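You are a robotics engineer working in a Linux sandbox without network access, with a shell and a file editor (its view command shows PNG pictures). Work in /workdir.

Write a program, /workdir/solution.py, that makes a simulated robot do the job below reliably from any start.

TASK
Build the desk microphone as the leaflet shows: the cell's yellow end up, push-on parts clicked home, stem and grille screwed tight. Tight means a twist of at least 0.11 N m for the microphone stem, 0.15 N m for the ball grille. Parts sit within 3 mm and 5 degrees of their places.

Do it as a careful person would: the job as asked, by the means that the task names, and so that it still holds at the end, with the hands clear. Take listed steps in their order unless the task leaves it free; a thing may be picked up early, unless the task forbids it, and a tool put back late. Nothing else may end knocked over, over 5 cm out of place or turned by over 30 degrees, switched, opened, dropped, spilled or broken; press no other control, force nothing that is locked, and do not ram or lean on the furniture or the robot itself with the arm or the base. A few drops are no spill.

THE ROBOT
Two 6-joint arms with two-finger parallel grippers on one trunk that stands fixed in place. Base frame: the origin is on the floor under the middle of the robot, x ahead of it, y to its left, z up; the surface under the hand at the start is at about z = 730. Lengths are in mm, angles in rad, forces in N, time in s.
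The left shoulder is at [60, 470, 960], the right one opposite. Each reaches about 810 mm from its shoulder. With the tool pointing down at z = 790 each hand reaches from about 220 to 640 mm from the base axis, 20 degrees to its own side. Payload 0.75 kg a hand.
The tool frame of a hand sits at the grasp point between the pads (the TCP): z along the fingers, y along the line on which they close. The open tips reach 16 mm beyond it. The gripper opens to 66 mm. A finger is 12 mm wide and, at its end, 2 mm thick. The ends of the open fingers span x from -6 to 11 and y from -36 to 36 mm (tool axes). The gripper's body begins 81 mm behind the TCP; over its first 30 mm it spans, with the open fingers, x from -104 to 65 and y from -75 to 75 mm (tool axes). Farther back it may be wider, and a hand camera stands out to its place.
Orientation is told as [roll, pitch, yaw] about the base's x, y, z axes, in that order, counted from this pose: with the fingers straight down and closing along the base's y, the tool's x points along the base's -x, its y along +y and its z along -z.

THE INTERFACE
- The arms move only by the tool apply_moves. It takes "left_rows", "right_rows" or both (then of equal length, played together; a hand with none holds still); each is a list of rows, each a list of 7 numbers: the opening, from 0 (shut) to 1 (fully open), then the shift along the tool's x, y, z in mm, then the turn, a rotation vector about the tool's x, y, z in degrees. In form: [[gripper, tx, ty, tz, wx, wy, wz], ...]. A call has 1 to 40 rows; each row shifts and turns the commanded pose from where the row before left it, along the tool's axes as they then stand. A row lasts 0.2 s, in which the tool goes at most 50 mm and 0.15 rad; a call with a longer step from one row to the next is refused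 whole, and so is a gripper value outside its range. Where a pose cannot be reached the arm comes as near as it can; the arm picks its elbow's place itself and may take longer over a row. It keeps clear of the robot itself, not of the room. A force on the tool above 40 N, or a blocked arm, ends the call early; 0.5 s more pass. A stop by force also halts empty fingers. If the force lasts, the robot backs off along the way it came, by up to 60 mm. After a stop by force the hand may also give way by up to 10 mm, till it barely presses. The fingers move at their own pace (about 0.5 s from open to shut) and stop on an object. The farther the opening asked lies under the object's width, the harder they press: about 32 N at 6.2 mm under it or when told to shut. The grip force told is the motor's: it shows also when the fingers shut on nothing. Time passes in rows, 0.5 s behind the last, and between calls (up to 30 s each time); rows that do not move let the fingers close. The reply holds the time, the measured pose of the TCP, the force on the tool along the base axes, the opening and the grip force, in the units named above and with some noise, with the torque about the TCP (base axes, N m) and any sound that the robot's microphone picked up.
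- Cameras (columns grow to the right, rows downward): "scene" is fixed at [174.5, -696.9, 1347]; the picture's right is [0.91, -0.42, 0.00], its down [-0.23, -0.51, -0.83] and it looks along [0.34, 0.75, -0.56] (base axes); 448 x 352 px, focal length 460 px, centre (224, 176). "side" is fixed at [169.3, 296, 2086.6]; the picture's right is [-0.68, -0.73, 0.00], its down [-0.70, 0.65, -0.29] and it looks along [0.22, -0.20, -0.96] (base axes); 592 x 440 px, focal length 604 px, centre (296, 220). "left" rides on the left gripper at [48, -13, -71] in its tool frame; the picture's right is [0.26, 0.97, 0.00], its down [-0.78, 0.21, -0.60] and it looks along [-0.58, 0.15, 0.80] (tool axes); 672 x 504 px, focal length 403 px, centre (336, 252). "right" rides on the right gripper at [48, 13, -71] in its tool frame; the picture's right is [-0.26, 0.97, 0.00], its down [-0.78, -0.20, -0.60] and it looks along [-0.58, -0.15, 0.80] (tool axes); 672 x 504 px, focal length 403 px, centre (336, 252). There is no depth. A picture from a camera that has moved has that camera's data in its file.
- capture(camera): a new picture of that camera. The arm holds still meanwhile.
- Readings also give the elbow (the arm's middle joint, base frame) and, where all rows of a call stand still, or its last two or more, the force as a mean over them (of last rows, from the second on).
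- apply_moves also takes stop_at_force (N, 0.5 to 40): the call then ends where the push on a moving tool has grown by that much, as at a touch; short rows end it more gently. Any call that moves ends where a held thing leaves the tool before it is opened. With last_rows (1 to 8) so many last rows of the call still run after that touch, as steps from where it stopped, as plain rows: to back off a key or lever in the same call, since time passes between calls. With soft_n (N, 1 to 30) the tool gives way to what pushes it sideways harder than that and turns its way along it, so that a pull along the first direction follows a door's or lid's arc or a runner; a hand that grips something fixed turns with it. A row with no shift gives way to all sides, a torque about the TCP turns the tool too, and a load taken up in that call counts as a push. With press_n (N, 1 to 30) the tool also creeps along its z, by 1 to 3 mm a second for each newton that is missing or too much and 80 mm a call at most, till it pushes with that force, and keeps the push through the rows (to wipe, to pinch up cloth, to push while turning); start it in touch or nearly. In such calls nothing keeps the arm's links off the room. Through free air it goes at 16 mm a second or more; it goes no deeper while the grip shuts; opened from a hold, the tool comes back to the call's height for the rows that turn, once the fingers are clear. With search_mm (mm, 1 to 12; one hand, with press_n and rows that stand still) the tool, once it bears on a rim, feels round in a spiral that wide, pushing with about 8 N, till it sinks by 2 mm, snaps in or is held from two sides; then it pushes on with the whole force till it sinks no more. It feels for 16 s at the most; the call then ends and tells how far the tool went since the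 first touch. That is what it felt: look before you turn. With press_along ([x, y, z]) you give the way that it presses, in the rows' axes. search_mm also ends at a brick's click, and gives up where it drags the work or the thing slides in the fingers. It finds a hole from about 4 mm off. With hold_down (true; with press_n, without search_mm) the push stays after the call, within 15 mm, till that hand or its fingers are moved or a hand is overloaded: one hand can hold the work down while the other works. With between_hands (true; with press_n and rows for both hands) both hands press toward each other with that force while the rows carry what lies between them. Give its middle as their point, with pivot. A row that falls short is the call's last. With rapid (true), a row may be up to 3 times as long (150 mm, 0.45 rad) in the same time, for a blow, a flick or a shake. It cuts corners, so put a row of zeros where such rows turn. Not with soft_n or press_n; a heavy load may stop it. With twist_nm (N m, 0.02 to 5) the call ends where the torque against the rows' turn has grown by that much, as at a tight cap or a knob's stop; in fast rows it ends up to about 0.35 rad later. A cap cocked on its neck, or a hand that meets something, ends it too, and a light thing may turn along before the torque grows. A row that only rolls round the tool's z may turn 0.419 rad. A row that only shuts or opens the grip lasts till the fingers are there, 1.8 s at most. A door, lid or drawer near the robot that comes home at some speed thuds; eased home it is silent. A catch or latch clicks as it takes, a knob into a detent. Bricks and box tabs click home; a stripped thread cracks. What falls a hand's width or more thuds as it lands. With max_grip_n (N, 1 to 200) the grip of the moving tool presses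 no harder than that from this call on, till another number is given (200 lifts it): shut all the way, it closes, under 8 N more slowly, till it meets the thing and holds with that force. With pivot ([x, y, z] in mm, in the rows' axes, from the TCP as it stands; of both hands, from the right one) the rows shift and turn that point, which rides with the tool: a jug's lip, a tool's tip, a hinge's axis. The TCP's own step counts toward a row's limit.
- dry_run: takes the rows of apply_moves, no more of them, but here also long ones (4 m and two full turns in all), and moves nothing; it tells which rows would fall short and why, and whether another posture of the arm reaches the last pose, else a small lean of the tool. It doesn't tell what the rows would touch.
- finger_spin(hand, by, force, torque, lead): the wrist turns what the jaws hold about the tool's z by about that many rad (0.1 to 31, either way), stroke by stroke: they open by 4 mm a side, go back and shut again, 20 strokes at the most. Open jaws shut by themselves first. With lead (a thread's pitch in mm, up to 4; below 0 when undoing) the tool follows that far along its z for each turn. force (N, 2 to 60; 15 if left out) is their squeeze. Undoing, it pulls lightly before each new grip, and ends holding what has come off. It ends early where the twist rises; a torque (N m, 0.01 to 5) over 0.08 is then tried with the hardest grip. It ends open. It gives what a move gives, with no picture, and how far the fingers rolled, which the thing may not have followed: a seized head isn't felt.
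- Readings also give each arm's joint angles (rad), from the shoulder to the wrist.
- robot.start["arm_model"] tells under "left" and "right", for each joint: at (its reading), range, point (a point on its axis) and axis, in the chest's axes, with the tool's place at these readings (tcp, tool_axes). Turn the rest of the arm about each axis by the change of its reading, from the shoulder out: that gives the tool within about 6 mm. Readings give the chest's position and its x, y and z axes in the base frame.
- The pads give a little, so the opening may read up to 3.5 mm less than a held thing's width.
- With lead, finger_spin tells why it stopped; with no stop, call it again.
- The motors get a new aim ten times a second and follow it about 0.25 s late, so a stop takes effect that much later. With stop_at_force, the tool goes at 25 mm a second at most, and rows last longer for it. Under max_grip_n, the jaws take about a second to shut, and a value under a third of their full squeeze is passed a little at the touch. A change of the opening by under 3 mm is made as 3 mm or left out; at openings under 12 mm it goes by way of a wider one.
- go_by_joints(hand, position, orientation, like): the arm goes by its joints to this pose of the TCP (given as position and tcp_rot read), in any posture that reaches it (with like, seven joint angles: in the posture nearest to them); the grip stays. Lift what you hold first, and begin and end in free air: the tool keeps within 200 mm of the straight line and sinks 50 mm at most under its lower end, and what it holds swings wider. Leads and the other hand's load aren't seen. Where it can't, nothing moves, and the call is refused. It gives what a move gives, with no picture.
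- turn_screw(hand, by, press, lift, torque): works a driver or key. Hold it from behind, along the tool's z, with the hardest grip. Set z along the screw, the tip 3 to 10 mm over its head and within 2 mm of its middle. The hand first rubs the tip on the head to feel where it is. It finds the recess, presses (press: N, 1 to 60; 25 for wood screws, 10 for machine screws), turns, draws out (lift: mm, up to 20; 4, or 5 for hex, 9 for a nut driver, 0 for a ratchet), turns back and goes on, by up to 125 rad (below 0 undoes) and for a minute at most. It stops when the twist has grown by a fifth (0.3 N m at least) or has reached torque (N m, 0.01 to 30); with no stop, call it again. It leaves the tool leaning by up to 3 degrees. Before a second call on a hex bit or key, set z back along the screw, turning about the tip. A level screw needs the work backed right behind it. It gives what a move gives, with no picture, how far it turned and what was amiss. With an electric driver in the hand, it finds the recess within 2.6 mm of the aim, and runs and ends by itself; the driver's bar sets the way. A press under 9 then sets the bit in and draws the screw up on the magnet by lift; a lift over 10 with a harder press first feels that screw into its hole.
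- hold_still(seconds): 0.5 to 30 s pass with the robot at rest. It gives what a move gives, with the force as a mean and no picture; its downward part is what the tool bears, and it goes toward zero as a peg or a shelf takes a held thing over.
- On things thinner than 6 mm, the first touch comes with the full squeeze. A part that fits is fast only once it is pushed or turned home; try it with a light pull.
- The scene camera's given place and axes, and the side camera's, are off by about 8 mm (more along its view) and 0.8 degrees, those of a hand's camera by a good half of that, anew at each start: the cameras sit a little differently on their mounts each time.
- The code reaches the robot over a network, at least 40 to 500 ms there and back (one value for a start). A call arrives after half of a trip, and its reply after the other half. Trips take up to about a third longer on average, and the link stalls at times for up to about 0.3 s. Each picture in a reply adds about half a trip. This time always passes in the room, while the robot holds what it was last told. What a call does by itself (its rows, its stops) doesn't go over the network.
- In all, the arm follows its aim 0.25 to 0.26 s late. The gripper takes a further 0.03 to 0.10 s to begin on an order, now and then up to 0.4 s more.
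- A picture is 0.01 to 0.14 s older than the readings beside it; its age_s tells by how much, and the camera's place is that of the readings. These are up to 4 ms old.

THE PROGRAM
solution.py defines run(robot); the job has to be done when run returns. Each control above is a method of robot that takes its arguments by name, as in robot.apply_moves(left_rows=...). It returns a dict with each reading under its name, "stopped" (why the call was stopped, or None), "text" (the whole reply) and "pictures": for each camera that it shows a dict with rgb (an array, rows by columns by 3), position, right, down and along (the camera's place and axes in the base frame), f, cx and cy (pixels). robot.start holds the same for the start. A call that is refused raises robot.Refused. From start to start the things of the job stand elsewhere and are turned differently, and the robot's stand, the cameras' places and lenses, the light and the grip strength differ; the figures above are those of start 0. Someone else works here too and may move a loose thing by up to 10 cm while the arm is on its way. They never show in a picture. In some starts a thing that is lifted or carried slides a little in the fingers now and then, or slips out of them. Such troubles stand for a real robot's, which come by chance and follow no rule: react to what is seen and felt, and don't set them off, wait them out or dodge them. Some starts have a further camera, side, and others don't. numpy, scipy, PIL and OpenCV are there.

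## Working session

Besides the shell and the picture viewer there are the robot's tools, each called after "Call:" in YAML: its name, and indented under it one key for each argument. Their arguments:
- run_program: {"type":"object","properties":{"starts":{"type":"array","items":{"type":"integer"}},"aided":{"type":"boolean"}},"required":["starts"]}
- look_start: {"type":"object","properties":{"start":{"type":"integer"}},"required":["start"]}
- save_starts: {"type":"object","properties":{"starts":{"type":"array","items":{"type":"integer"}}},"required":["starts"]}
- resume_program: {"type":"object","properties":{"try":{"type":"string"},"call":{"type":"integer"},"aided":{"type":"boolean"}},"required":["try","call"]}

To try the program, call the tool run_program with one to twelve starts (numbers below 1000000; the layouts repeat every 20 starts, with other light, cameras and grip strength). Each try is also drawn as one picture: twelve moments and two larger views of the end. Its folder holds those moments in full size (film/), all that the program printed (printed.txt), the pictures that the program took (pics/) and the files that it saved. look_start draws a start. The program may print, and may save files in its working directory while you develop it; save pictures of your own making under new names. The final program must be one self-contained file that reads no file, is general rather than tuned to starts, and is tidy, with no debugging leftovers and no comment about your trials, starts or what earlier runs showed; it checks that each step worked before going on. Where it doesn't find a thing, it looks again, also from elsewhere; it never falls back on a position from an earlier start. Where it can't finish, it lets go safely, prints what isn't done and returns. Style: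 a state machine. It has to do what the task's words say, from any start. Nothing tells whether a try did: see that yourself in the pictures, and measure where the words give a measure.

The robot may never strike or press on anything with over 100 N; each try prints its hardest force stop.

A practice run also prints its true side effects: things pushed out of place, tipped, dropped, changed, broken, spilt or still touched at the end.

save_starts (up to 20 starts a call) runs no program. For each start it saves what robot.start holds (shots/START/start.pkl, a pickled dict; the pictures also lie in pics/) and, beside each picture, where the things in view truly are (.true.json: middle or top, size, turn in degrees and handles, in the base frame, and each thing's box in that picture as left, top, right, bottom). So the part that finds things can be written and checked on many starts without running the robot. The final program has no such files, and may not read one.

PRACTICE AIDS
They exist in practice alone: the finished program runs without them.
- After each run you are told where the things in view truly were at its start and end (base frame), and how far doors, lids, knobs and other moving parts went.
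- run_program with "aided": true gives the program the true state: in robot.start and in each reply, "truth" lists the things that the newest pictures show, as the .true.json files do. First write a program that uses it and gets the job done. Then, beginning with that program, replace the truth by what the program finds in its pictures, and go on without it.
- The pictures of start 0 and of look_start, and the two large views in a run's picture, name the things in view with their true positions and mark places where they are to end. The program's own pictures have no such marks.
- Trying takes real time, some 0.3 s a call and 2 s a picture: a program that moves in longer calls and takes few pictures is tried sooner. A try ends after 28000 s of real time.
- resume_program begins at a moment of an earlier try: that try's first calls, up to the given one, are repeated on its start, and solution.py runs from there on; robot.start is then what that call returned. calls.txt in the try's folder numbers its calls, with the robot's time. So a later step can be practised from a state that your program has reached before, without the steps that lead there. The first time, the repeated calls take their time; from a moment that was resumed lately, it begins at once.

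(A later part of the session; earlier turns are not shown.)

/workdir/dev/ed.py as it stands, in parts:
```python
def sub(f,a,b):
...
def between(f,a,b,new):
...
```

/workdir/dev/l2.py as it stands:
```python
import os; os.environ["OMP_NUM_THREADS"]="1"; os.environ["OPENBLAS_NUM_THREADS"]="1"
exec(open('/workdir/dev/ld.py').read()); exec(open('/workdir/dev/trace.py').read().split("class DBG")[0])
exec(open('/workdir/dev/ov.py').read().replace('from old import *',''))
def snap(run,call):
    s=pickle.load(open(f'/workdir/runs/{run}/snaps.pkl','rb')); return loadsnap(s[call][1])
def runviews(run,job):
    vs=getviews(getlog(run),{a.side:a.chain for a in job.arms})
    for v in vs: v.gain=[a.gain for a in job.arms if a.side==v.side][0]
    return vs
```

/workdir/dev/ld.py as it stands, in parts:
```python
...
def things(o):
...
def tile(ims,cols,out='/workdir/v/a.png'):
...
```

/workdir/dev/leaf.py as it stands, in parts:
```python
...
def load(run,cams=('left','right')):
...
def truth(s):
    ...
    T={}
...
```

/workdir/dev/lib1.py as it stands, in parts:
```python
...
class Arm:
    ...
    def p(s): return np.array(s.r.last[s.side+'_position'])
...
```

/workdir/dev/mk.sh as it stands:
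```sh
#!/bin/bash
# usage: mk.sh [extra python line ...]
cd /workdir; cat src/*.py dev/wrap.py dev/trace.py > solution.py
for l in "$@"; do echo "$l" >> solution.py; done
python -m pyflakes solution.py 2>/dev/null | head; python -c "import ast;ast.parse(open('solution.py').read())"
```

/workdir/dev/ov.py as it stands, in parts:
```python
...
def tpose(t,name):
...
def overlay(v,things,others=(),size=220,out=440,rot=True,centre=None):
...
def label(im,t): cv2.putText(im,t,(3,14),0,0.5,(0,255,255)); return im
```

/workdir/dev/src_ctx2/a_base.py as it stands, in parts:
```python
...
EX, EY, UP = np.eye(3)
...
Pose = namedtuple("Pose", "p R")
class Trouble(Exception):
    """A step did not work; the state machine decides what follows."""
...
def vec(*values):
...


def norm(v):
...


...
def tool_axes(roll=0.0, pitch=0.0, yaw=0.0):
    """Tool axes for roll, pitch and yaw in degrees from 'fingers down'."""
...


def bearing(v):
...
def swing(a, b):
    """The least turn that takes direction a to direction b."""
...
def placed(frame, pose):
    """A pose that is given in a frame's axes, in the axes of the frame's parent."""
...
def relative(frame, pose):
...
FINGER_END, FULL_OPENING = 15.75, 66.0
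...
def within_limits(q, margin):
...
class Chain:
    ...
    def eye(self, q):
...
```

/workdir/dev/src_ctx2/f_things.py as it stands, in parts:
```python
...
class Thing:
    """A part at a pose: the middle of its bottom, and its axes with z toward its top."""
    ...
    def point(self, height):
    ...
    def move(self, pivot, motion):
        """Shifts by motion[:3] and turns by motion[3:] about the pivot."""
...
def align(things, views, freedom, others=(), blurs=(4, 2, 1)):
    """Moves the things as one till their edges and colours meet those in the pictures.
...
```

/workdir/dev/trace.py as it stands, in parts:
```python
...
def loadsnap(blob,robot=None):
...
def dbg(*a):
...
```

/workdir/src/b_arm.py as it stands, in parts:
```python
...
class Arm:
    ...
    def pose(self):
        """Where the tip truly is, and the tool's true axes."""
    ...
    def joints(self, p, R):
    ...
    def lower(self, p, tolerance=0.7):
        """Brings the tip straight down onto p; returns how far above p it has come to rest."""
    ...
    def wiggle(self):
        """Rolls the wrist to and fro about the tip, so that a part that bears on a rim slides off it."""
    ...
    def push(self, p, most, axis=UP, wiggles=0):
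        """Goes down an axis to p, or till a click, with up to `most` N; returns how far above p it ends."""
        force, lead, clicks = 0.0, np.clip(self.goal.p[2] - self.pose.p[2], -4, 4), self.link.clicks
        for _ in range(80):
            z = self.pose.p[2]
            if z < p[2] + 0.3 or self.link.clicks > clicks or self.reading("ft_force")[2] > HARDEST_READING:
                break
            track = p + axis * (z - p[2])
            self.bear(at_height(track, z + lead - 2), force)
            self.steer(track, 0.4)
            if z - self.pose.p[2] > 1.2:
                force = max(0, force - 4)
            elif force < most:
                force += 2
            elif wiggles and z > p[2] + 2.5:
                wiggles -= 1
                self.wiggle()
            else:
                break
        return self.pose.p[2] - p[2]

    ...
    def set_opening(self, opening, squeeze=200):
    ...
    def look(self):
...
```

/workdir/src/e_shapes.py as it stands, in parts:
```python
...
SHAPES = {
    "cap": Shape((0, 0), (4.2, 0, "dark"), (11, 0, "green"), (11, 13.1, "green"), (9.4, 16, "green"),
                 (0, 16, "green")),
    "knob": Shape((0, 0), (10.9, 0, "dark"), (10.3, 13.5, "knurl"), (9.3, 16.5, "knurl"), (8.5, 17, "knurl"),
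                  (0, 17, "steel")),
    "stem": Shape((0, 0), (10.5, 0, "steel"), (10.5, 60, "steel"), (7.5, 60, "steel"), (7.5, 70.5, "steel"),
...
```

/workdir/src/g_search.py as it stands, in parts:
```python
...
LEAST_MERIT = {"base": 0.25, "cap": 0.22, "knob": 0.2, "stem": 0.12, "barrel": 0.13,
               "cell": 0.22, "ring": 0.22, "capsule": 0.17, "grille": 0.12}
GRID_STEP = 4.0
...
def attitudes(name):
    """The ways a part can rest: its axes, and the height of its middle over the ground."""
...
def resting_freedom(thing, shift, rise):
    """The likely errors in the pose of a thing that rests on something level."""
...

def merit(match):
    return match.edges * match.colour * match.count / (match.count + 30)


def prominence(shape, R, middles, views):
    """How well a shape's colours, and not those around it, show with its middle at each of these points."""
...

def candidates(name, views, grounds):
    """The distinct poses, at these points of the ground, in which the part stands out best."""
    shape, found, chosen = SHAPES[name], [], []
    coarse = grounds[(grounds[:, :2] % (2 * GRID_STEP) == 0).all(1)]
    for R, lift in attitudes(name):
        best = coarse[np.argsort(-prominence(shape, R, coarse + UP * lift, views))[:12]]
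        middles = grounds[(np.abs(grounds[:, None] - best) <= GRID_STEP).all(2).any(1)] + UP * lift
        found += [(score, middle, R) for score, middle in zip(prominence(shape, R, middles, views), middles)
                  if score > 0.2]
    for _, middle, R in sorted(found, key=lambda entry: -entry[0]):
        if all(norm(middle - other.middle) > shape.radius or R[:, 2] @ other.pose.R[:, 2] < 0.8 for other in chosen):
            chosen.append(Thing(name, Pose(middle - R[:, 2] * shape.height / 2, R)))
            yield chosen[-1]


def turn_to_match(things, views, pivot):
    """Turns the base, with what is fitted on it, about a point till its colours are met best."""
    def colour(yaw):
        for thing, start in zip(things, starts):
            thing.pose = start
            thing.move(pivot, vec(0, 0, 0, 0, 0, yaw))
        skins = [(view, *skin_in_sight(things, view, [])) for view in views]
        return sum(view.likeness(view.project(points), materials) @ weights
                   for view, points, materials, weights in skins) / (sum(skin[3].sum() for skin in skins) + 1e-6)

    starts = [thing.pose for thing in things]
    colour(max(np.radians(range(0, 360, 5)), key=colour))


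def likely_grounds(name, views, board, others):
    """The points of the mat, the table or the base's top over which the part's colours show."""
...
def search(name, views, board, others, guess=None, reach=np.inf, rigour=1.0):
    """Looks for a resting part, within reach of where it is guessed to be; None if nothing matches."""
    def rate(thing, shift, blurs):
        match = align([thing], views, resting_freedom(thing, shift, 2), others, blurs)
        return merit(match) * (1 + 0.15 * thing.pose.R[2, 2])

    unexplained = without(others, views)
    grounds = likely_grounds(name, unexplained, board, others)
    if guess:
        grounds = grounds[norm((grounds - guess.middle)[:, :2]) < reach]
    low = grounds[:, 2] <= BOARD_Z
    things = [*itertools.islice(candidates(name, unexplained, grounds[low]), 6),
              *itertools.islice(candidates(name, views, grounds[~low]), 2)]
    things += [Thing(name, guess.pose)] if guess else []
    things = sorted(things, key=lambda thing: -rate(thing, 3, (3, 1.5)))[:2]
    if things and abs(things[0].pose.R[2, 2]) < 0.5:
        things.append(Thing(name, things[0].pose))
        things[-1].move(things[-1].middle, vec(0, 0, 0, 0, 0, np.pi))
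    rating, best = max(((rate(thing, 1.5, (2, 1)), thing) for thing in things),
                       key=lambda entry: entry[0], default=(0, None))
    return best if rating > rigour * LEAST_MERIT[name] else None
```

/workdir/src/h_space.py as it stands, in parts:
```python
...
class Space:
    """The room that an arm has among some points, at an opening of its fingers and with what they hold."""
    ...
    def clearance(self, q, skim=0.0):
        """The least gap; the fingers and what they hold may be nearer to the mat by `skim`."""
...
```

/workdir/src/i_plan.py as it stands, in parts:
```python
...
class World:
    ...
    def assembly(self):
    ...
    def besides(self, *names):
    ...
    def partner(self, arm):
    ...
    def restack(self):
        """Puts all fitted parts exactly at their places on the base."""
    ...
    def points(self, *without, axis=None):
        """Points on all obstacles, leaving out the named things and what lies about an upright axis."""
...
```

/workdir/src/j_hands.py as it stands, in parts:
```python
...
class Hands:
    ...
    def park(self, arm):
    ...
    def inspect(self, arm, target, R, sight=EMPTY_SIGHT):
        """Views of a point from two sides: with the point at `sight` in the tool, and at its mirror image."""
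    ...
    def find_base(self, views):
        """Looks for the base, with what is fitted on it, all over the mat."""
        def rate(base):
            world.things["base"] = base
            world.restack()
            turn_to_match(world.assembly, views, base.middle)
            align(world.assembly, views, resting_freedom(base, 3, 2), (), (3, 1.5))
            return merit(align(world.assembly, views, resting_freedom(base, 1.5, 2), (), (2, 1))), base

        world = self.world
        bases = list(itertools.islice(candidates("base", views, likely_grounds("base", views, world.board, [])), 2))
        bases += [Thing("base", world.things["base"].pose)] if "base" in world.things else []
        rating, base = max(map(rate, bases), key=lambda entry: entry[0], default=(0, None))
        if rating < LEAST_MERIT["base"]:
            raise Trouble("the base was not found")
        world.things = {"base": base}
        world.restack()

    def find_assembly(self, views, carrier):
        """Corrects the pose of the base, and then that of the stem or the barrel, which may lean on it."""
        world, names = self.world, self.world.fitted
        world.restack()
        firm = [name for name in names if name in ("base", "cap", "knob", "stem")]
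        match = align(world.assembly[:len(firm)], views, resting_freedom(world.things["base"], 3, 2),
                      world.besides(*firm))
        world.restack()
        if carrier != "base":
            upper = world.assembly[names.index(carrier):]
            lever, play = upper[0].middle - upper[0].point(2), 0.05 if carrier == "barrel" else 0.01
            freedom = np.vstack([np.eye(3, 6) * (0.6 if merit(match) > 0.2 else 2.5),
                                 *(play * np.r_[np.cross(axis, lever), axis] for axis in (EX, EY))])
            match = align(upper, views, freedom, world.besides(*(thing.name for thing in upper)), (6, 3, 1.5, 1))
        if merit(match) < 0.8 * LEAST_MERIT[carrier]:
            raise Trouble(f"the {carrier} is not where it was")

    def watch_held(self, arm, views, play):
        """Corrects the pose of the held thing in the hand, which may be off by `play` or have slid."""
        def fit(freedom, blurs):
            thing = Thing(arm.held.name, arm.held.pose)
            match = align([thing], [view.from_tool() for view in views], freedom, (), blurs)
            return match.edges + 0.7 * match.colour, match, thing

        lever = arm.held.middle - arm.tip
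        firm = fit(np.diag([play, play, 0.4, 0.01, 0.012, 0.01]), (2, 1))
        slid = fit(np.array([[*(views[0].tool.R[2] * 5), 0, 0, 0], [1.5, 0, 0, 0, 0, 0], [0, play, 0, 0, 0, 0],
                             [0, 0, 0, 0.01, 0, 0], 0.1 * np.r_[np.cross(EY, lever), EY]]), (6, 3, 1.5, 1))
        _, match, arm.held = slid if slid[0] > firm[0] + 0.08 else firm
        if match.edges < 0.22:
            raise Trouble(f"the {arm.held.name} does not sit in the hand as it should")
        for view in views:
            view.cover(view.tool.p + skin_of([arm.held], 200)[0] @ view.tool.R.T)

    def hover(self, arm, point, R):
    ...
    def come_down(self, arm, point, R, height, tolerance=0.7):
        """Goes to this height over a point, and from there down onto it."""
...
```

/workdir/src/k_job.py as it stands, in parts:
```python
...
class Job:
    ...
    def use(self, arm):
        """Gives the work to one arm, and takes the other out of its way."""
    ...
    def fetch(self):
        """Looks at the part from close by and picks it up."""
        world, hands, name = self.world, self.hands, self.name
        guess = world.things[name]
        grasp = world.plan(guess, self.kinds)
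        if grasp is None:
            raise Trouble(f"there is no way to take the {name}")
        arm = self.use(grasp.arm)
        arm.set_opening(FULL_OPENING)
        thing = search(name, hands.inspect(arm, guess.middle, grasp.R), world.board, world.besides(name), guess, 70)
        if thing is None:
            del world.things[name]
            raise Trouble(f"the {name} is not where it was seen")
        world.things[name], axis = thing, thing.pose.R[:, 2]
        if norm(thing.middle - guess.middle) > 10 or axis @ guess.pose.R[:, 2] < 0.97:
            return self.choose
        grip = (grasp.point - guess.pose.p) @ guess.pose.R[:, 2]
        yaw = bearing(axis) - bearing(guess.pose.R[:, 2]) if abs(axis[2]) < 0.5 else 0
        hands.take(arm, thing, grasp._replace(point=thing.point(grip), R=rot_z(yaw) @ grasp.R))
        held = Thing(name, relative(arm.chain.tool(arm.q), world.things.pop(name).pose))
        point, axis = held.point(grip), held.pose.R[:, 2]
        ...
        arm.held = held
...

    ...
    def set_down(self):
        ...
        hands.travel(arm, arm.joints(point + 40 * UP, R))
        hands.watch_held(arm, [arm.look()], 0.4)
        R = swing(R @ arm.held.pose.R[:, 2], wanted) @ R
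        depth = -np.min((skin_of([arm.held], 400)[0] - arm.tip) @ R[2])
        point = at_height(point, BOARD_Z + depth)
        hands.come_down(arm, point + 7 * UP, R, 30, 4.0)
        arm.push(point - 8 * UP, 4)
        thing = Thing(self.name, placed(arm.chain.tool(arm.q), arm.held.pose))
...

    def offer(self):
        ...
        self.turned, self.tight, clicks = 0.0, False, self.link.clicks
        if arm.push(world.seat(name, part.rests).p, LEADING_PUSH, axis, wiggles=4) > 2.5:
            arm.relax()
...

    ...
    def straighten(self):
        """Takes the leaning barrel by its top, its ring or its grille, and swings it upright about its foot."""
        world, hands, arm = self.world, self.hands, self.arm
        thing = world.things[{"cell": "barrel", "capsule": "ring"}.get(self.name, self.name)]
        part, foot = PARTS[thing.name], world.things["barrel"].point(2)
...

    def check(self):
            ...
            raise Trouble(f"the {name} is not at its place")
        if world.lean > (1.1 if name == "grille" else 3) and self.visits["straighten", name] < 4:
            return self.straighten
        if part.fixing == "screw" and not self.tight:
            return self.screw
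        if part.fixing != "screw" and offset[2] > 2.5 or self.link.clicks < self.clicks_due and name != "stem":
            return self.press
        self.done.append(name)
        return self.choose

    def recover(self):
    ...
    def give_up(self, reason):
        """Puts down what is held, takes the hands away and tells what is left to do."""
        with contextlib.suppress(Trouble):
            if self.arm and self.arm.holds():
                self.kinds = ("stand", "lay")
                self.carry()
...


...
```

```bash
cd /workdir; cat > /tmp/e.py <<'E'
exec(open('/workdir/dev/ed.py').read())
between('g','def candidates(','def turn_to_match','''def candidates(name, views, grounds, most):
    """The distinct poses at these points of the ground in which the part stands out best: `most` of each attitude."""
    shape, found, chosen = SHAPES[name], [], {1: [], 0: [], -1: []}
    coarse = grounds[(grounds[:, :2] % (2 * GRID_STEP) == 0).all(1)]
    for R, lift in attitudes(name):
        best = coarse[np.argsort(-prominence(shape, R, coarse + UP * lift, views))[:12]]
        middles = grounds[(np.abs(grounds[:, None] - best) <= GRID_STEP).all(2).any(1)] + UP * lift
        found += [(score, middle, R) for score, middle in zip(prominence(shape, R, middles, views), middles)
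                  if score > 0.2]
    for _, middle, R in sorted(found, key=lambda entry: -entry[0]):
        alike = chosen[round(R[2, 2])]
        if len(alike) < most and all(norm(middle - other.middle) > shape.radius or R[:, 2] @ other.pose.R[:, 2] < 0.8
                                     for other in alike):
            alike.append(Thing(name, Pose(middle - R[:, 2] * shape.height / 2, R)))
    return sum(chosen.values(), [])


''')
sub('g','''    things = [*itertools.islice(candidates(name, unexplained, grounds[low]), 6),
              *itertools.islice(candidates(name, views, grounds[~low]), 2)]
''','''    things = candidates(name, unexplained, grounds[low], 4) + candidates(name, views, grounds[~low], 1)
''')
sub('j','list(itertools.islice(candidates("base", views, likely_grounds("base", views, world.board, [])), 2))','candidates("base", views, likely_grounds("base", views, world.board, []), 2)')
E
python /tmp/e.py; cat dev/ed.py; cat dev/stest.py; sed -n '/def candidates/,/^def turn_to/p' src/g_search.py | tail -5; for s in 12 24 25; do echo "--- $s"; awk '/== screw grille/{f=1} f' runs/037_start$s/dbg.txt | grep -v " roll " | grep -E "==|barrel \[|shut|END (barrel|grille|stem)" | cut -c1-190; done
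```

```text
def sub(f,a,b):
    f='/workdir/src/'+[x for x in __import__('os').listdir('/workdir/src') if x.startswith(f)][0] if len(f)==1 else f
    s=open(f).read(); assert s.count(a)==1,(f,a,s.count(a)); open(f,'w').write(s.replace(a,b))
def between(f,a,b,new):
    f='/workdir/src/'+[x for x in __import__('os').listdir('/workdir/src') if x.startswith(f)][0] if len(f)==1 else f
    s=open(f).read(); assert s.count(a)==1,(f,a,s.count(a)); i=s.index(a); j=s.index(b,i+1) if b else len(s); open(f,'w').write(s[:i]+new+s[j:])
exec(open('/workdir/dev/l2.py').read())
import sys,re
from multiprocessing import Pool
def one(run):
    cv2.setNumThreads(1)
    S=pickle.load(open(f'/workdir/runs/{run}/snaps.pkl','rb')); out=[]
    calls=[int(l.split()[0]) for l in open(f'/workdir/runs/{run}/dbg.txt') if '== identify' in l][:NMAX]
    job=loadsnap(S[min(k for k in S if k>=60)][1]); W=job.world
    allv=runviews(run,job)
    for c in calls:
        vs=allv[8:13]+allv[21:26] if c==60 else [v for v in allv if v.i<=c][-10:]
        T=[v for v in allv if v.i<=c][-1].truth; W.things={}; W.fitted=['base']; job.hands.find_base(vs); s=f'{run} {c}:'
        for n in SEARCH_ORDER:
            t=time.process_time(); th=search(n,vs,W.board,W.besides())
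            if th: W.things[n]=th
            m=merit(align([Thing(n,th.pose)],vs,resting_freedom(th,.5,.5),W.besides(n),(1,))) if th else 0
            e=norm(th.middle-T[n]['centre']) if th and n in T else -1
            s+=f' {n[:4]} {m:.2f}/{e:.0f}'+('' if 0<=e<9 else f' !!{e:.0f}')
        out.append(s)
    return '\n'.join(out)
NMAX=int(sys.argv[1])
with Pool(2) as p:
    for r in p.imap(one,sys.argv[2:]): print(r,flush=True)
            alike.append(Thing(name, Pose(middle - R[:, 2] * shape.height / 2, R)))
    return sum(chosen.values(), [])


def turn_to_match(things, views, pivot):
--- 12
 823 == screw grille t=1162
 828   align x5 barrel [404.9  76.3 867.5] ax [ 0.006 -0.039  0.999] moved [ 0.1 -1.2  0.3] e0.34 c0.79 n583 m0.26 true [401.  76. 868.] tilt 1 yaw 82.0 
 837   shut r barrel at [403.5  78.6 856.6] F[-4.8 -4.4  2.8] w29.6 grip 18.5 
 856   shut l grille at [406.1  79.3 930.9] F[-0.3 -0.9  1.5] w47.8 grip 33.1 
 866   shut l grille at [405.5  80.5 930. ] F[-3.1  2.8  0.9] w47.3 grip 32.9 
 877   shut l grille at [405.4  80.7 929.4] F[-1.   0.3 -0.3] w45.1 grip 32.9 
 889   shut l grille at [405.4  80.1 927.6] F[-2.   2.3  0.2] w44.5 grip 33.1 
 916 == check grille t=1301
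 922   align x5 barrel [404.6  79.4 867.8] ax [0.    0.005 1.   ] moved [0.1 0.9 0.3] e0.41 c0.85 n359 m0.32 true [402.  78. 868.] tilt 1 yaw 76.0 
 922 == choose grille t=1316
 922 == finish grille t=1316
 925 END stem true [401.  77. 800.] tilt 0 yaw 19.0
 925 END barrel true [402.  78. 868.] tilt 1 yaw 76.0
 925 END grille true [402.  79. 922.] tilt 1 yaw 76.0
--- 24
 678 == screw grille t=836
 683   align x5 barrel [300.5  44.5 868.5] ax [ 0.035 -0.011  0.999] moved [ 1.  -0.5  1.4] e0.33 c0.81 n595 m0.25 true [298.  46. 868.] tilt 1 yaw 98.0 
 692   shut r barrel at [300.   43.8 856.4] F[-1.2 -3.2 -0.3] w29.6 grip 19.3 
 709   shut l grille at [301.8  44.4 929.6] F[ 2.5 -3.4  2.7] w47.1 grip 32.6 
 719   shut l grille at [301.9  45.5 929.2] F[-1.   0.2  0. ] w44.1 grip 33.2 
 731   shut l grille at [302.3  45.6 927.8] F[ 0.7 -1.9  2.6] w44.5 grip 33.4 
 741   shut l grille at [302.3  45.7 926.1] F[ 0.4 -1.5  3.2] w44.5 grip 32.7 
 771   shut l grille at [302.3  46.3 925.2] F[ 0.6 -2.1  3.5] w47.9 grip 32.9 
 784 == check grille t=968
 790   align x5 barrel [301.7  45.1 868.4] ax [ 0.024 -0.018  1.   ] moved [ 1.4 -0.5  0.5] e0.41 c0.90 n357 m0.34 true [300.  45. 868.] tilt 2 yaw 95.0 
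 790 == straighten grille t=982
 799   shut l grille at [302.2  45.1 927. ] F[-2.4  2.7  0.5] w46.0 grip 31.7 
 806 == check grille t=999
 811   align x5 barrel [300.8  46.2 868.2] ax [-0.005  0.015  1.   ] moved [0.1 0.8 0.3] e0.41 c0.92 n337 m0.34 true [298.  46. 868.] tilt 1 yaw 99.0 
 811 == choose grille t=1003
 811 == finish grille t=1003
 814 END stem true [298.  46. 800.] tilt 0 yaw 30.0
 814 END barrel true [298.  46. 868.] tilt 1 yaw 99.0
 814 END grille true [298.  48. 922.] tilt 1 yaw -133.0
--- 25
 745 == screw grille t=1070
 750   align x5 barrel [309.   40.8 868.6] ax [ 0.023 -0.039  0.999] moved [ 0.8 -1.4  1.1] e0.25 c0.79 n614 m0.19 true [306.  46. 868.] tilt 0 yaw -30.0 
 759   shut r barrel at [307.4  40.9 860.6] F[-3.2 -7.2  3.5] w30.5 grip 19.1 
 778   shut l grille at [307.3  42.7 930.5] F[-0.7 -0.1  0.3] w44.6 grip 33.2 
 789   shut l grille at [308.   44.3 929.1] F[-1.   1.6  3.1] w45.8 grip 33.2 
 803   shut l grille at [309.2  44.2 928.2] F[ 0.6 -1.7  1. ] w45.8 grip 32.8 
 814   shut l grille at [308.8  43.2 926.4] F[-0.9 -0.8  1.8] w47.5 grip 32.7 
 843   shut l grille at [309.3  45.7 926.2] F[-0.7  1.2 -0.6] w46.6 grip 33.0 
 877 == check grille t=1251
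 883   align x5 barrel [306.5  43.2 867.7] ax [0.009 0.086 0.996] moved [0.5 3.5 0.3] e0.38 c0.89 n306 m0.31 true [305.  49. 869.] tilt 5 yaw -33.0 
 883 == straighten grille t=1262
 902   shut l grille at [306.8  48.2 925.9] F[-1.9  2.3 -0.2] w48.0 grip 33.4 
 909 == check grille t=1292
 914   align x5 barrel [306.8  40.2 867.9] ax [0.029 0.004 1.   ] moved [0.8 0.2 0.6] e0.38 c0.87 n363 m0.31 true [306.  46. 869.] tilt 1 yaw -33.0 
 914 == straighten grille t=1297
 928   shut l grille at [308.9  39.8 925.6] F[ 2.1 -4.7 -0.3] w47.5 grip 33.0 
 935 == check grille t=1322
 940   align x5 barrel [307.2  40.2 866.6] ax [0.02  0.006 1.   ] moved [ 0.9  0.1 -0.1] e0.38 c0.89 n347 m0.31 true [305.  46. 868.] tilt 1 yaw -33.0 
 940 == straighten grille t=1327
 953   shut l grille at [307.5  40.1 924.7] F[-2.2  2.1 -0.2] w47.5 grip 33.1 
 960 == check grille t=1351
 965   align x5 barrel [307.4  40.1 867.2] ax [0.033 0.001 0.999] moved [1.2 0.2 0.4] e0.38 c0.87 n355 m0.31 true [306.  46. 868.] tilt 1 yaw -33.0 
 965 == straighten grille t=1356
 976   shut l grille at [309.5  39.5 924.2] F[ 0.3 -2.   4.6] w47.8 grip 32.9 
 983 == check grille t=1378
 988   align x5 barrel [306.1  41.  868. ] ax [-0.001  0.012  1.   ] moved [0.1 0.5 0.5] e0.37 c0.89 n347 m0.30 true [305.  46. 868.] tilt 1 yaw -33.0 
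 988 == choose grille t=1383
 988 == finish grille t=1383
 991 END stem true [305.  45. 800.] tilt 0 yaw 41.0
 991 END barrel true [305.  46. 868.] tilt 1 yaw -33.0
 991 END grille true [305.  48. 922.] tilt 1 yaw 81.0
```

```bash
cd /workdir; grep -E "search knob|plan knob" runs/037_start19/dbg.txt | cut -c1-170 | head -40; cat > /tmp/a.py <<'E'
exec(open('/workdir/dev/l2.py').read())
import re
run='037_start19'
L=[l for l in open(f'/workdir/runs/{run}/dbg.txt') if 'search knob NONE' in l]
calls=[int(l.split()[0]) for l in L][:2]
job=snap(run,60) if 0 else loadsnap(pickle.load(open(f'/workdir/runs/{run}/snaps.pkl','rb'))[[k for k in pickle.load(open(f'/workdir/runs/{run}/snaps.pkl','rb')) if k>=60][0]][1])
vs=runviews(run,job); ims=[]
for c in calls:
    two=[v for v in vs if v.i<=c][-2:]
    th=Thing('knob',tpose(two[-1].truth['knob'],'knob'))
    best=[]
    for flip in (0,np.pi):
        t=Thing('knob',th.pose); t.move(t.middle,vec(0,0,0,0,0,flip)); m=align([t],two,resting_freedom(t,4,3)); best.append((merit(m),m,t)); print(c,m,t.middle,t.pose.R[:,2])
    t=max(best,key=lambda e:e[0])[2]
    ims+=[label(overlay(v,[t],size=130),str(v.i)) for v in two]
tile(ims,2)
E
python /tmp/a.py
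```

```text
  60   search knob [370.8 343.3 741.5] ax [0. 0. 1.] e0.37 c0.79 n129 m0.24 true [375. 342. 741.] tilt 90 yaw 2.0 (2.4s)
 172   plan knob left cost 1.0 lean 20 open 38 q [ 0.39  0.61  1.84  0.03  1.02 -0.11] 
 177   search knob [371.  344.3 740.4] ax [-0.041  0.999  0.003] e0.48 c0.82 n155 m0.33 true [375. 342. 741.] tilt 90 yaw 2.0 
 177   plan knob left cost 3.2 lean 40 open 38 q [-0.05  0.54  2.25  1.26  0.75 -2.65] 
 182   search knob NONE 0.14430649803260515 true [375. 342. 741.] tilt 90 yaw 2.0 
 209   search knob [371.2 343.5 741.5] ax [0. 0. 1.] e0.36 c0.73 n136 m0.22 true [375. 342. 741.] tilt 90 yaw 2.0 (2.2s)
 209   plan knob left cost 1.0 lean 20 open 38 q [ 0.44  0.6   1.86 -0.06  1.   -0.27] 
 215   search knob [371.1 344.2 739.7] ax [-0.043  0.999  0.002] e0.49 c0.82 n159 m0.34 true [375. 342. 741.] tilt 90 yaw 2.0 
 215   plan knob left cost 3.3 lean 40 open 38 q [-0.05  0.55  2.25  1.27  0.75 -2.65] 
 220   search knob NONE 0.14360919527997895 true [375. 342. 741.] tilt 90 yaw 2.0 
 247   search knob [370.1 343.5 741.2] ax [0. 0. 1.] e0.35 c0.78 n161 m0.23 true [375. 342. 741.] tilt 90 yaw 2.0 (2.4s)
 247   plan knob left cost 1.0 lean 20 open 38 q [ 0.44  0.6   1.86 -0.06  1.   -0.27] 
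 253   search knob [370.9 344.2 739.5] ax [-0.038  0.999 -0.006] e0.51 c0.82 n160 m0.35 true [375. 342. 741.] tilt 90 yaw 2.0 
 253   plan knob left cost 3.4 lean 40 open 38 q [-0.05  0.55  2.25  1.26  0.75 -2.65] 
 258   search knob NONE 0.13649122301705757 true [375. 342. 741.] tilt 90 yaw 2.0 
 285   search knob [370.5 343.5 739.7] ax [-0.026  1.    -0.002] e0.49 c0.71 n177 m0.30 true [375. 342. 741.] tilt 90 yaw 2.0 (2.6s)
 285   plan knob left cost 3.3 lean 40 open 38 q [-0.04  0.55  2.25  1.25  0.76 -2.65] 
 291   search knob NONE 0.12938683767628748 true [375. 342. 741.] tilt 90 yaw 2.0 
 318   search knob [370.8 342.9 742.1] ax [0. 0. 1.] e0.36 c0.76 n132 m0.22 true [375. 342. 741.] tilt 90 yaw 2.0 (2.4s)
 318   plan knob left cost 1.0 lean 20 open 38 q [ 0.44  0.6   1.86 -0.06  1.   -0.27] 
 324   search knob [371.2 344.1 739.1] ax [-0.033  0.999 -0.003] e0.50 c0.84 n157 m0.35 true [375. 342. 741.] tilt 90 yaw 2.0 
 324   plan knob left cost 3.4 lean 40 open 38 q [-0.05  0.55  2.25  1.26  0.76 -2.65] 
 329   search knob NONE 0.13159695289483603 true [375. 342. 741.] tilt 90 yaw 2.0 
 356   search knob [371.3 343.3 740.9] ax [0. 0. 1.] e0.35 c0.78 n132 m0.22 true [375. 342. 741.] tilt 90 yaw 2.0 (2.2s)
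 356   plan knob left cost 1.0 lean 20 open 38 q [ 0.44  0.6   1.86 -0.06  1.   -0.27] 
 362   search knob [371.  344.1 740. ] ax [-0.039  0.999 -0.005] e0.52 c0.78 n156 m0.34 true [375. 342. 741.] tilt 90 yaw 2.0 
 362   plan knob left cost 3.3 lean 40 open 38 q [-0.05  0.55  2.25  1.26  0.75 -2.65] 
 367   search knob NONE 0.12870208773694003 true [375. 342. 741.] tilt 90 yaw 2.0 
 394   search knob [370.1 343.3 741.1] ax [0. 0. 1.] e0.35 c0.80 n162 m0.24 true [375. 342. 741.] tilt 90 yaw 2.0 (2.3s)
 394   plan knob left cost 1.0 lean 20 open 38 q [ 0.44  0.6   1.86 -0.06  1.   -0.27] 
 400   search knob [371.  344.2 739.7] ax [-0.036  0.999 -0.004] e0.48 c0.82 n155 m0.33 true [375. 342. 741.] tilt 90 yaw 2.0 
 400   plan knob left cost 3.3 lean 40 open 38 q [-0.05  0.55  2.25  1.26  0.76 -2.65] 
 405   search knob NONE 0.12637960361984957 true [375. 342. 741.] tilt 90 yaw 2.0 
 432   search knob [370.6 343.5 739.9] ax [-0.018  1.     0.001] e0.48 c0.71 n179 m0.29 true [375. 342. 741.] tilt 90 yaw 2.0 (2.7s)
 432   plan knob left cost 3.3 lean 40 open 38 q [-0.04  0.55  2.24  1.24  0.76 -2.65] 
 438   search knob NONE 0.13193029707029819 true [375. 342. 741.] tilt 90 yaw 2.0 
 465   search knob [370.3 343.3 740.8] ax [0. 0. 1.] e0.38 c0.76 n126 m0.23 true [375. 342. 741.] tilt 90 yaw 2.0 (2.3s)
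 465   plan knob left cost 1.0 lean 20 open 38 q [ 0.44  0.6   1.86 -0.06  1.   -0.27] 
 471   search knob [371.  344.  738.9] ax [-0.042  0.999 -0.01 ] e0.51 c0.78 n158 m0.33 true [375. 342. 741.] tilt 90 yaw 2.0 
 471   plan knob left cost 3.5 lean 40 open 38 q [-0.06  0.56  2.25  1.27  0.75  0.47] 
182 Match(edges=np.float64(0.2121904260218277), colour=np.float64(0.47753869810341826), count=153) [372.6 338.7 737.8] [ 1.  0. -0.]
182 Match(edges=np.float64(0.19923286576632804), colour=np.float64(0.4126779644497736), count=155) [371.2 338.7 737. ] [-1.  -0.1 -0. ]
220 Match(edges=np.float64(0.21094924129614784), colour=np.float64(0.49694085584979664), count=154) [372.7 338.7 738.2] [ 1.  0. -0.]
220 Match(edges=np.float64(0.20060976045649215), colour=np.float64(0.4097252095463985), count=155) [371.6 338.4 737.1] [-1.  -0.1 -0. ]
```

View /workdir/v/a.png

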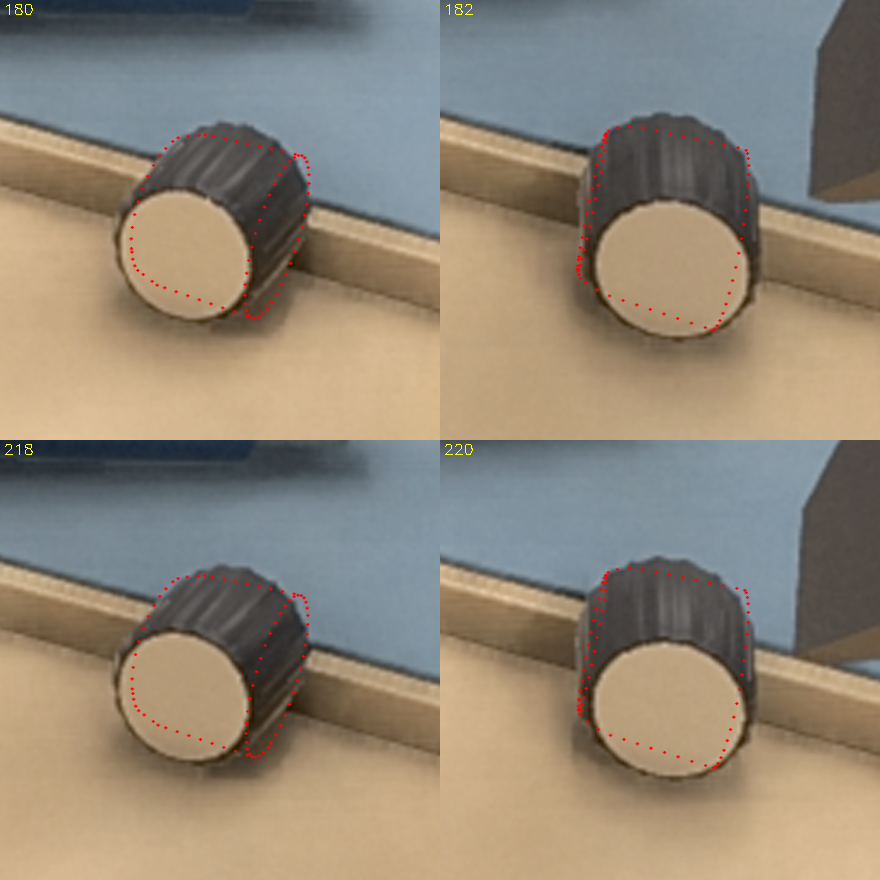

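```bash
cd /workdir; dev/sum.sh 037 | cut -c1-700; awk '$1>=85 && $1<=142' runs/037_start21/dbg.txt | grep -E "cap|==|TROUBLE" | cut -c1-190; awk '$1>=60 && $1<=110' runs/037_start25/dbg.txt | grep -E "barrel|==|TROUBLE|lower" | cut -c1-190
```

```text
--- 037_start12
| cap@60: F D | knob@98: F D | @133: drag | cap@162: F O C | knob@208: F O C | stem@261: F D F D F O S C | barrel@445: F F D F F D F O C | cell@577: F O C | ring@624: F O C | capsule@681: F O C P C | grille@764: F O S C finish t=1316 n=922
   END cap:z+0 knob:z+0 stem:z+0 barrel:z+0,xy+1+1,t1 cell:z+0,t1 ring:z+0,t1 capsule:z+0,t1 grille:z+0,xy+1+2,t1
--- 037_start19
| cell@60: F D | @97: drag | cap@127: F O C | knob@172: F F [182 the knob is not where it was seen] R SV F F [220 the knob is not where it was seen] R SV F F [258 the knob is not where it was seen] R SV F [291 the knob is not where it was seen] R SV F F [329 the knob is not where it was seen] R SV F F [367 the knob is not where it was seen] R SV F F [405 the knob is not where it was seen] R SV F [438 the knob is not where it was seen] R SV F F O C | stem@517: F D F O S C | barrel@649: F D F O C | cell@746: F O C | ring@801: F O C | capsule@859: F O C P C | grille@948: F O O O [1055 the barrel is not where it was] R D [1064 the right arm was stopped: stopped in row 1 (right hand): the force o
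   END cap:z+0 knob:z+0 stem:z+0 barrel:z-85,xy+76-146 cell:z-84 ring:z-84 capsule:z-84 grille:z-80,xy+76-146
--- 037_start21
| @60: drag | cap@93: F [111 the left hand has not got hold of the cap] R SV F O C | knob@189: F O C | stem@254: F D F O S C | barrel@386: F D F D F O C | cell@509: F O C | ring@570: F O C | capsule@622: F O C P C | grille@705: F F [727 the grille does not sit in the hand as it should] R D [733 the grille does not sit in the hand as it should] R D [737 the grille does not sit in the hand as it should] R D [742 the grille does not sit in the hand as it should] R D [746 the grille does not sit in the hand as it should] R D [750 the grille does not sit in the hand as it should] R D [754 the grille does not sit in the hand as it should] R D [758 the grille does not sit in the hand as it should] 
   END cap:z+0 knob:z+0 stem:z+0 barrel:z+0,xy+0+0 cell:z+0 ring:z+0 capsule:z+0 grille:z-159,xy-34-178,t90
--- 037_start22
| cell@60: F D | @96: drag | cap@126: F O C | knob@175: F O C | stem@230: F F D F O S C | barrel@374: F F D F O C | cell@474: F O C | ring@524: F O C | capsule@580: F O C P C | grille@681: F O S C finish t=1125 n=824
   END cap:z+0 knob:z+0 stem:z+0 barrel:z+0,xy+1+0 cell:z+0 ring:z+0 capsule:z+0 grille:z+0,xy+1+0
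--- 037_start24
| @60: drag | cap@93: F O C | knob@140: F O C | stem@190: F D F O S C | barrel@328: F F D F D F O C | cell@451: F O C | ring@499: F O C | capsule@549: F O C P C | grille@631: F O S C ST C finish t=1003 n=811
   END cap:z+0 knob:z+0 stem:z+0 barrel:z+0,xy+0+0,t1 cell:z+0,t1 ring:z+0,t1 capsule:z+0,t1 grille:z+0,xy+0+2,t1
--- 037_start25
| barrel@60: F [79 the left hand has not got hold of the barrel] R SV F D | @141: drag | cap@171: F O C | knob@218: F O C | stem@268: F D F D F O S C | barrel@434: F O C | cell@489: F O C | ring@551: F O C | capsule@606: F O C P C | grille@700: F O S C ST C ST C ST C ST C finish t=1383 n=988
   END cap:z+0 knob:z+0 stem:z+0 barrel:z+0,xy+0+1,t1 cell:z+0,t1 ring:z+0,t1 capsule:z+0,t1 grille:z+0,xy+0+3,t1
--- 037_start27
| @60: drag | cap@90: F O C | knob@136: F O C | stem@192: F D F O S C | barrel@330: F D F O C | cell@423: F O C | ring@474: F O C | capsule@550: F O C P C | grille@635: F F F O S C finish t=1027 n=797
   END cap:z+0 knob:z+0 stem:z+0 barrel:z+0,xy+0+1,t1 cell:z+0,t1 ring:z+0,t1 capsule:z+0,t1 grille:z+0,xy+0+1,t1
  93 == choose  t=156
  93 == fetch cap t=156
  93   plan cap left cost 0.8 lean 0 open 38 q [ 0.8   0.66  1.66 -0.01  0.8  -0.91] 
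  99   search cap [376.3 149.8 747.4] ax [0. 0. 1.] e0.71 c0.98 n184 m0.60 true [378. 150. 748.] tilt 0 yaw 151.0 
 111   !! TROUBLE the left hand has not got hold of the cap @ shut_on < take < fetch
 111 == recover cap t=179
 116 == survey cap t=184
 139 == identify cap t=217
 139   search cap [309.6 168.9 747.2] ax [0. 0. 1.] e0.65 c0.95 n182 m0.53 true [311. 169. 748.] tilt 0 yaw 141.0 
 139   search capsule [291.6 -88.7 753.4] ax [0. 0. 1.] e0.49 c0.67 n285 m0.30 true [293. -88. 753.] tilt 0 yaw 137.0 (2.5s)
 139 == choose cap t=217
 139 == fetch cap t=217
 139   plan cap left cost 0.8 lean 0 open 38 q [ 0.89  0.53  1.93 -0.01  0.67 -0.3 ] 
  60 == identify  t=104
  60   search barrel [321.4 135.2 758. ] ax [0.591 0.807 0.003] e0.38 c0.88 n376 m0.31 true [321. 139. 756.] tilt 90 yaw -126.0 (3.8s)
  60 == choose  t=104
  60 == fetch barrel t=104
  60   plan barrel left cost 3.6 lean 28 open 48 q [0.65 0.6  1.86 0.63 0.82 1.01] 
  66   search barrel [320.7 135.3 756.5] ax [0.598 0.802 0.006] e0.41 c0.94 n332 m0.35 true [321. 139. 756.] tilt 90 yaw -126.0 
  78   lower l to [326.4 142.9 756.6] miss [-0.  -0.4 -2.1] n10 trim [ -3.5  -6.3  14.6  16.2 -20.5  -4.9] F[ 2.1 -3.  -2.7] w48.0 
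  79   !! TROUBLE the left hand has not got hold of the barrel @ shut_on < take < fetch
  79 == recover barrel t=158
  84 == survey barrel t=164
 107 == identify barrel t=202
 107   search barrel [271.   76.4 757.6] ax [0.608 0.794 0.012] e0.39 c0.88 n422 m0.32 true [271.  80. 756.] tilt 90 yaw 143.0 (3.6s)
 107 == choose barrel t=202
 107 == fetch barrel t=202
 107   plan barrel left cost 3.6 lean 28 open 48 q [0.84 0.61 1.85 0.67 0.76 1.13] 
```

```bash
cd /workdir; cat > /tmp/e.py <<'E'
exec(open('/workdir/dev/ed.py').read())
sub('b','''                wiggles -= 1
                self.wiggle()
''','''                self.wiggle()
                wiggles -= z - self.pose.p[2] < 1.5
''')
sub('k','''LEADING_PUSH, axis, wiggles=4) > 2.5:''','''LEADING_PUSH, axis, wiggles=4) > 0.4 * (part.meets - part.rests):''')
sub('k','''        hands.watch_held(arm, [arm.look()], 0.4)
        R = swing(R @''','''        with contextlib.suppress(Trouble):
            hands.watch_held(arm, [arm.look()], 0.4)
        R = swing(R @''')
sub('k','''        hands.come_down(arm, point + 7 * UP, R, 30, 4.0)
        arm.push(point - 8 * UP, 4)''','''        hands.hover(arm, point + 37 * UP, R)
        arm.lower(point + 7 * UP, 4.0)
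        arm.push(point - 8 * UP, 4)''')
sub('j','''        _, match, arm.held = slid if slid[0] > firm[0] + 0.08 else firm
        if match.edges < 0.22:
            raise Trouble(f"the {arm.held.name} does not sit in the hand as it should")
''','''        _, match, thing = slid if slid[0] > firm[0] + 0.08 else firm
        if match.edges < 0.22:
            raise Trouble(f"the {thing.name} does not sit in the hand as it should")
        arm.held = thing
''')
sub('k','''        thing = search(name, hands.inspect(arm, guess.middle, grasp.R), world.board, world.besides(name), guess, 70)
''','''        views, rigour = hands.inspect(arm, guess.middle, grasp.R), 0.55 if self.troubles[len(self.done)] else 1
        thing = search(name, views, world.board, world.besides(name), guess, 70, rigour)
''')
sub('j','''    def watch_held(self''','''    def find_lean(self):
        """Looks at the microphone from both sides, and measures how the barrel leans on the stem."""
        world, views = self.world, []
        world.restack()
        firm, upper = world.assembly[:4], world.assembly[4:]
        for arm in world.arms:
            self.park(world.partner(arm))
            arm.set_opening(FULL_OPENING)
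            target = upper[0].point(20)
            R = tool_axes(pitch=-20, yaw=np.degrees(bearing(target - arm.chain.shoulder)))
            views += self.inspect(arm, target, R, vec(-85, 30, 125))
        for view in views:
            seen = [Thing(thing.name, thing.pose) for thing in firm]
            align(seen, [view], np.diag([2, 2, 2, 0.01, 0.01, 0.01]), upper, (4, 2, 1, 1))
            view.eye = placed(firm[0].pose, relative(seen[0].pose, view.eye))
        if merit(align(upper, views, leaning_freedom(upper[0], 0.2, 0.05), firm, (6, 3, 1.5, 1))) < LEAST_MERIT["barrel"]:
            raise Trouble("the barrel is not where it was")

    def watch_held(self''')
between('j','''            lever, play = upper[0].middle''','''            match = align(upper''','''            freedom = leaning_freedom(upper[0], 0.6 if merit(match) > 0.2 else 2.5, 0.05 if carrier == "barrel" else 0.01)
''')
sub('g','''def merit(match):''','''def leaning_freedom(thing, shift, play):
    """The likely errors in the pose of a thing that may lean about its foot."""
    lever = thing.middle - thing.point(2)
    return np.vstack([np.eye(3, 6) * shift, *(play * np.r_[np.cross(axis, lever), axis] for axis in (EX, EY))])


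def merit(match):''')
sub('k','''        if world.lean > (1.1 if name == "grille" else 3) and self.visits["straighten", name] < 4:
            return self.straighten
        if part.fixing == "screw" and not self.tight:
            return self.screw
''','''        if part.fixing == "screw" and not self.tight:
            return self.screw
        if name == "grille":
            hands.find_lean()
        if world.lean > (0.9 if name == "grille" else 3) and self.visits["straighten", name] < 6:
            return self.straighten
''')
sub('k','''        world, hands, arm = self.world, self.hands, self.arm
        thing = world.things[{"cell"''','''        world, hands, arm = self.world, self.hands, self.use(self.arm)
        thing = world.things[{"cell"''')
E
python /tmp/e.py; cat > /tmp/a.py <<'E'
exec(open('/workdir/dev/l2.py').read())
for run,call in (('037_start12',922),('037_start24',811),('037_start25',988),('037_start22',824),('037_start27',797)):
    job=snap(run,call); W=job.world
    for arm in W.arms:
        target=W.things['barrel'].point(20)
        R = tool_axes(pitch=-20, yaw=np.degrees(bearing(target - arm.chain.shoulder)))
        for side in (1,-1):
            q=arm.chain.joints(target-R@vec(-85,30*side,125),R)
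            e=arm.chain.eye(q)
            pr=lambda p:((p-e.p)@e.R)[:2]/((p-e.p)@e.R)[2]*403+(336,252)
            print(run,arm.side,q,within_limits(q,.05),round(Space(arm.chain,W.points(),66).clearance(q)),e.p-target,pr(W.things['grille'].point(56)),pr(W.stud-24*UP))
E
python /tmp/a.py
```

```text
037_start12 left [ 1.   0.   2.  -0.1  0.7  0.1] True 91 [-157.1  116.2  133.2] [332.3 446.9] [355.2 131.5]
037_start12 left [ 0.8  0.   2.   0.   0.7 -0.1] True 91 [-111.6  155.3  133.2] [192.8 429.1] [273.9 110.5]
037_start12 right [ 0.9  0.4  1.5 -0.   1.  -0.1] True 92 [ -92.  -172.4  144.3] [468.9 409.4] [389.  110.9]
037_start12 right [ 1.1  0.4  1.5 -0.1  1.   0.1] True 92 [-142.6 -140.1  144.3] [337.4 428.8] [310.8 131.6]
037_start24 left [ 1.2 -0.1  2.1 -0.1  0.7  0.1] True 62 [-130.4  144.7  139.3] [332.8 434.3] [359.4 128.2]
037_start24 left [ 1.  -0.1  2.1  0.   0.7 -0.2] True 72 [-78.2 174.5 139.3] [195.  413.7] [279.2 106.8]
037_start24 right [ 1.1  0.2  1.8  0.   0.8 -0. ] True 76 [ -66.  -179.9  141.4] [473.8 412.3] [390.9 106.7]
037_start24 right [ 1.2  0.2  1.8 -0.   0.8  0.2] True 61 [-120.5 -154.7  141.4] [339.1 431.5] [311.2 127.7]
037_start25 left [ 1.2 -0.1  2.1 -0.1  0.7  0.1] True 61 [-137.3  147.9  143.1] [336.1 425.9] [361.3 129.7]
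037_start25 left [ 1.  -0.1  2.1 -0.   0.7 -0.2] True 71 [-85.5 178.1 143.1] [205.3 406. ] [283.2 108.9]
037_start25 right [ 1.   0.1  1.9  0.2  0.8 -0.1] True 80 [ -67.4 -179.4  134.1] [477.5 426.7] [391.3 110.2]
037_start25 right [1.2 0.1 1.9 0.1 0.8 0.1] True 61 [-121.5 -153.5  134.1] [340.  446.2] [310.4 131.6]
037_start22 left [ 1.2 -0.1  2.1 -0.1  0.7  0.2] True 64 [-123.6  140.3  140.8] [328.8 429.4] [358.9 119.2]
037_start22 left [ 1.  -0.1  2.1  0.   0.7 -0.1] True 75 [-71.3 169.8 140.8] [187.  408.1] [277.2  97.2]
037_start22 right [ 1.   0.2  1.8  0.   0.8 -0.1] True 78 [ -69.9 -179.   141.9] [470.7 410.6] [392.  106.5]
037_start22 right [ 1.2  0.2  1.8 -0.1  0.8  0.1] True 62 [-123.8 -152.8  141.9] [336.  429.5] [312.5 127.3]
037_start27 left [ 1.2 -0.3  2.3 -0.1  0.7  0.2] True 61 [-134.8  146.4  138.3] [325.1 435.9] [355.4 131.5]
037_start27 left [ 0.9 -0.3  2.3  0.   0.7 -0.2] True 61 [-83.3 177.3 138.3] [190.2 416.3] [275.8 110.4]
037_start27 right [ 1.1  0.3  1.6  0.   0.9 -0.1] True 71 [ -51.8 -180.5  136.6] [479.3 415.5] [393.5 100.4]
037_start27 right [ 1.3  0.3  1.6 -0.   0.9  0.1] True 60 [-107.7 -158.6  136.6] [339.6 434.9] [311.8 122.1]
```

```bash
cd /workdir; dev/mk.sh
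```

```text
(no output)
```

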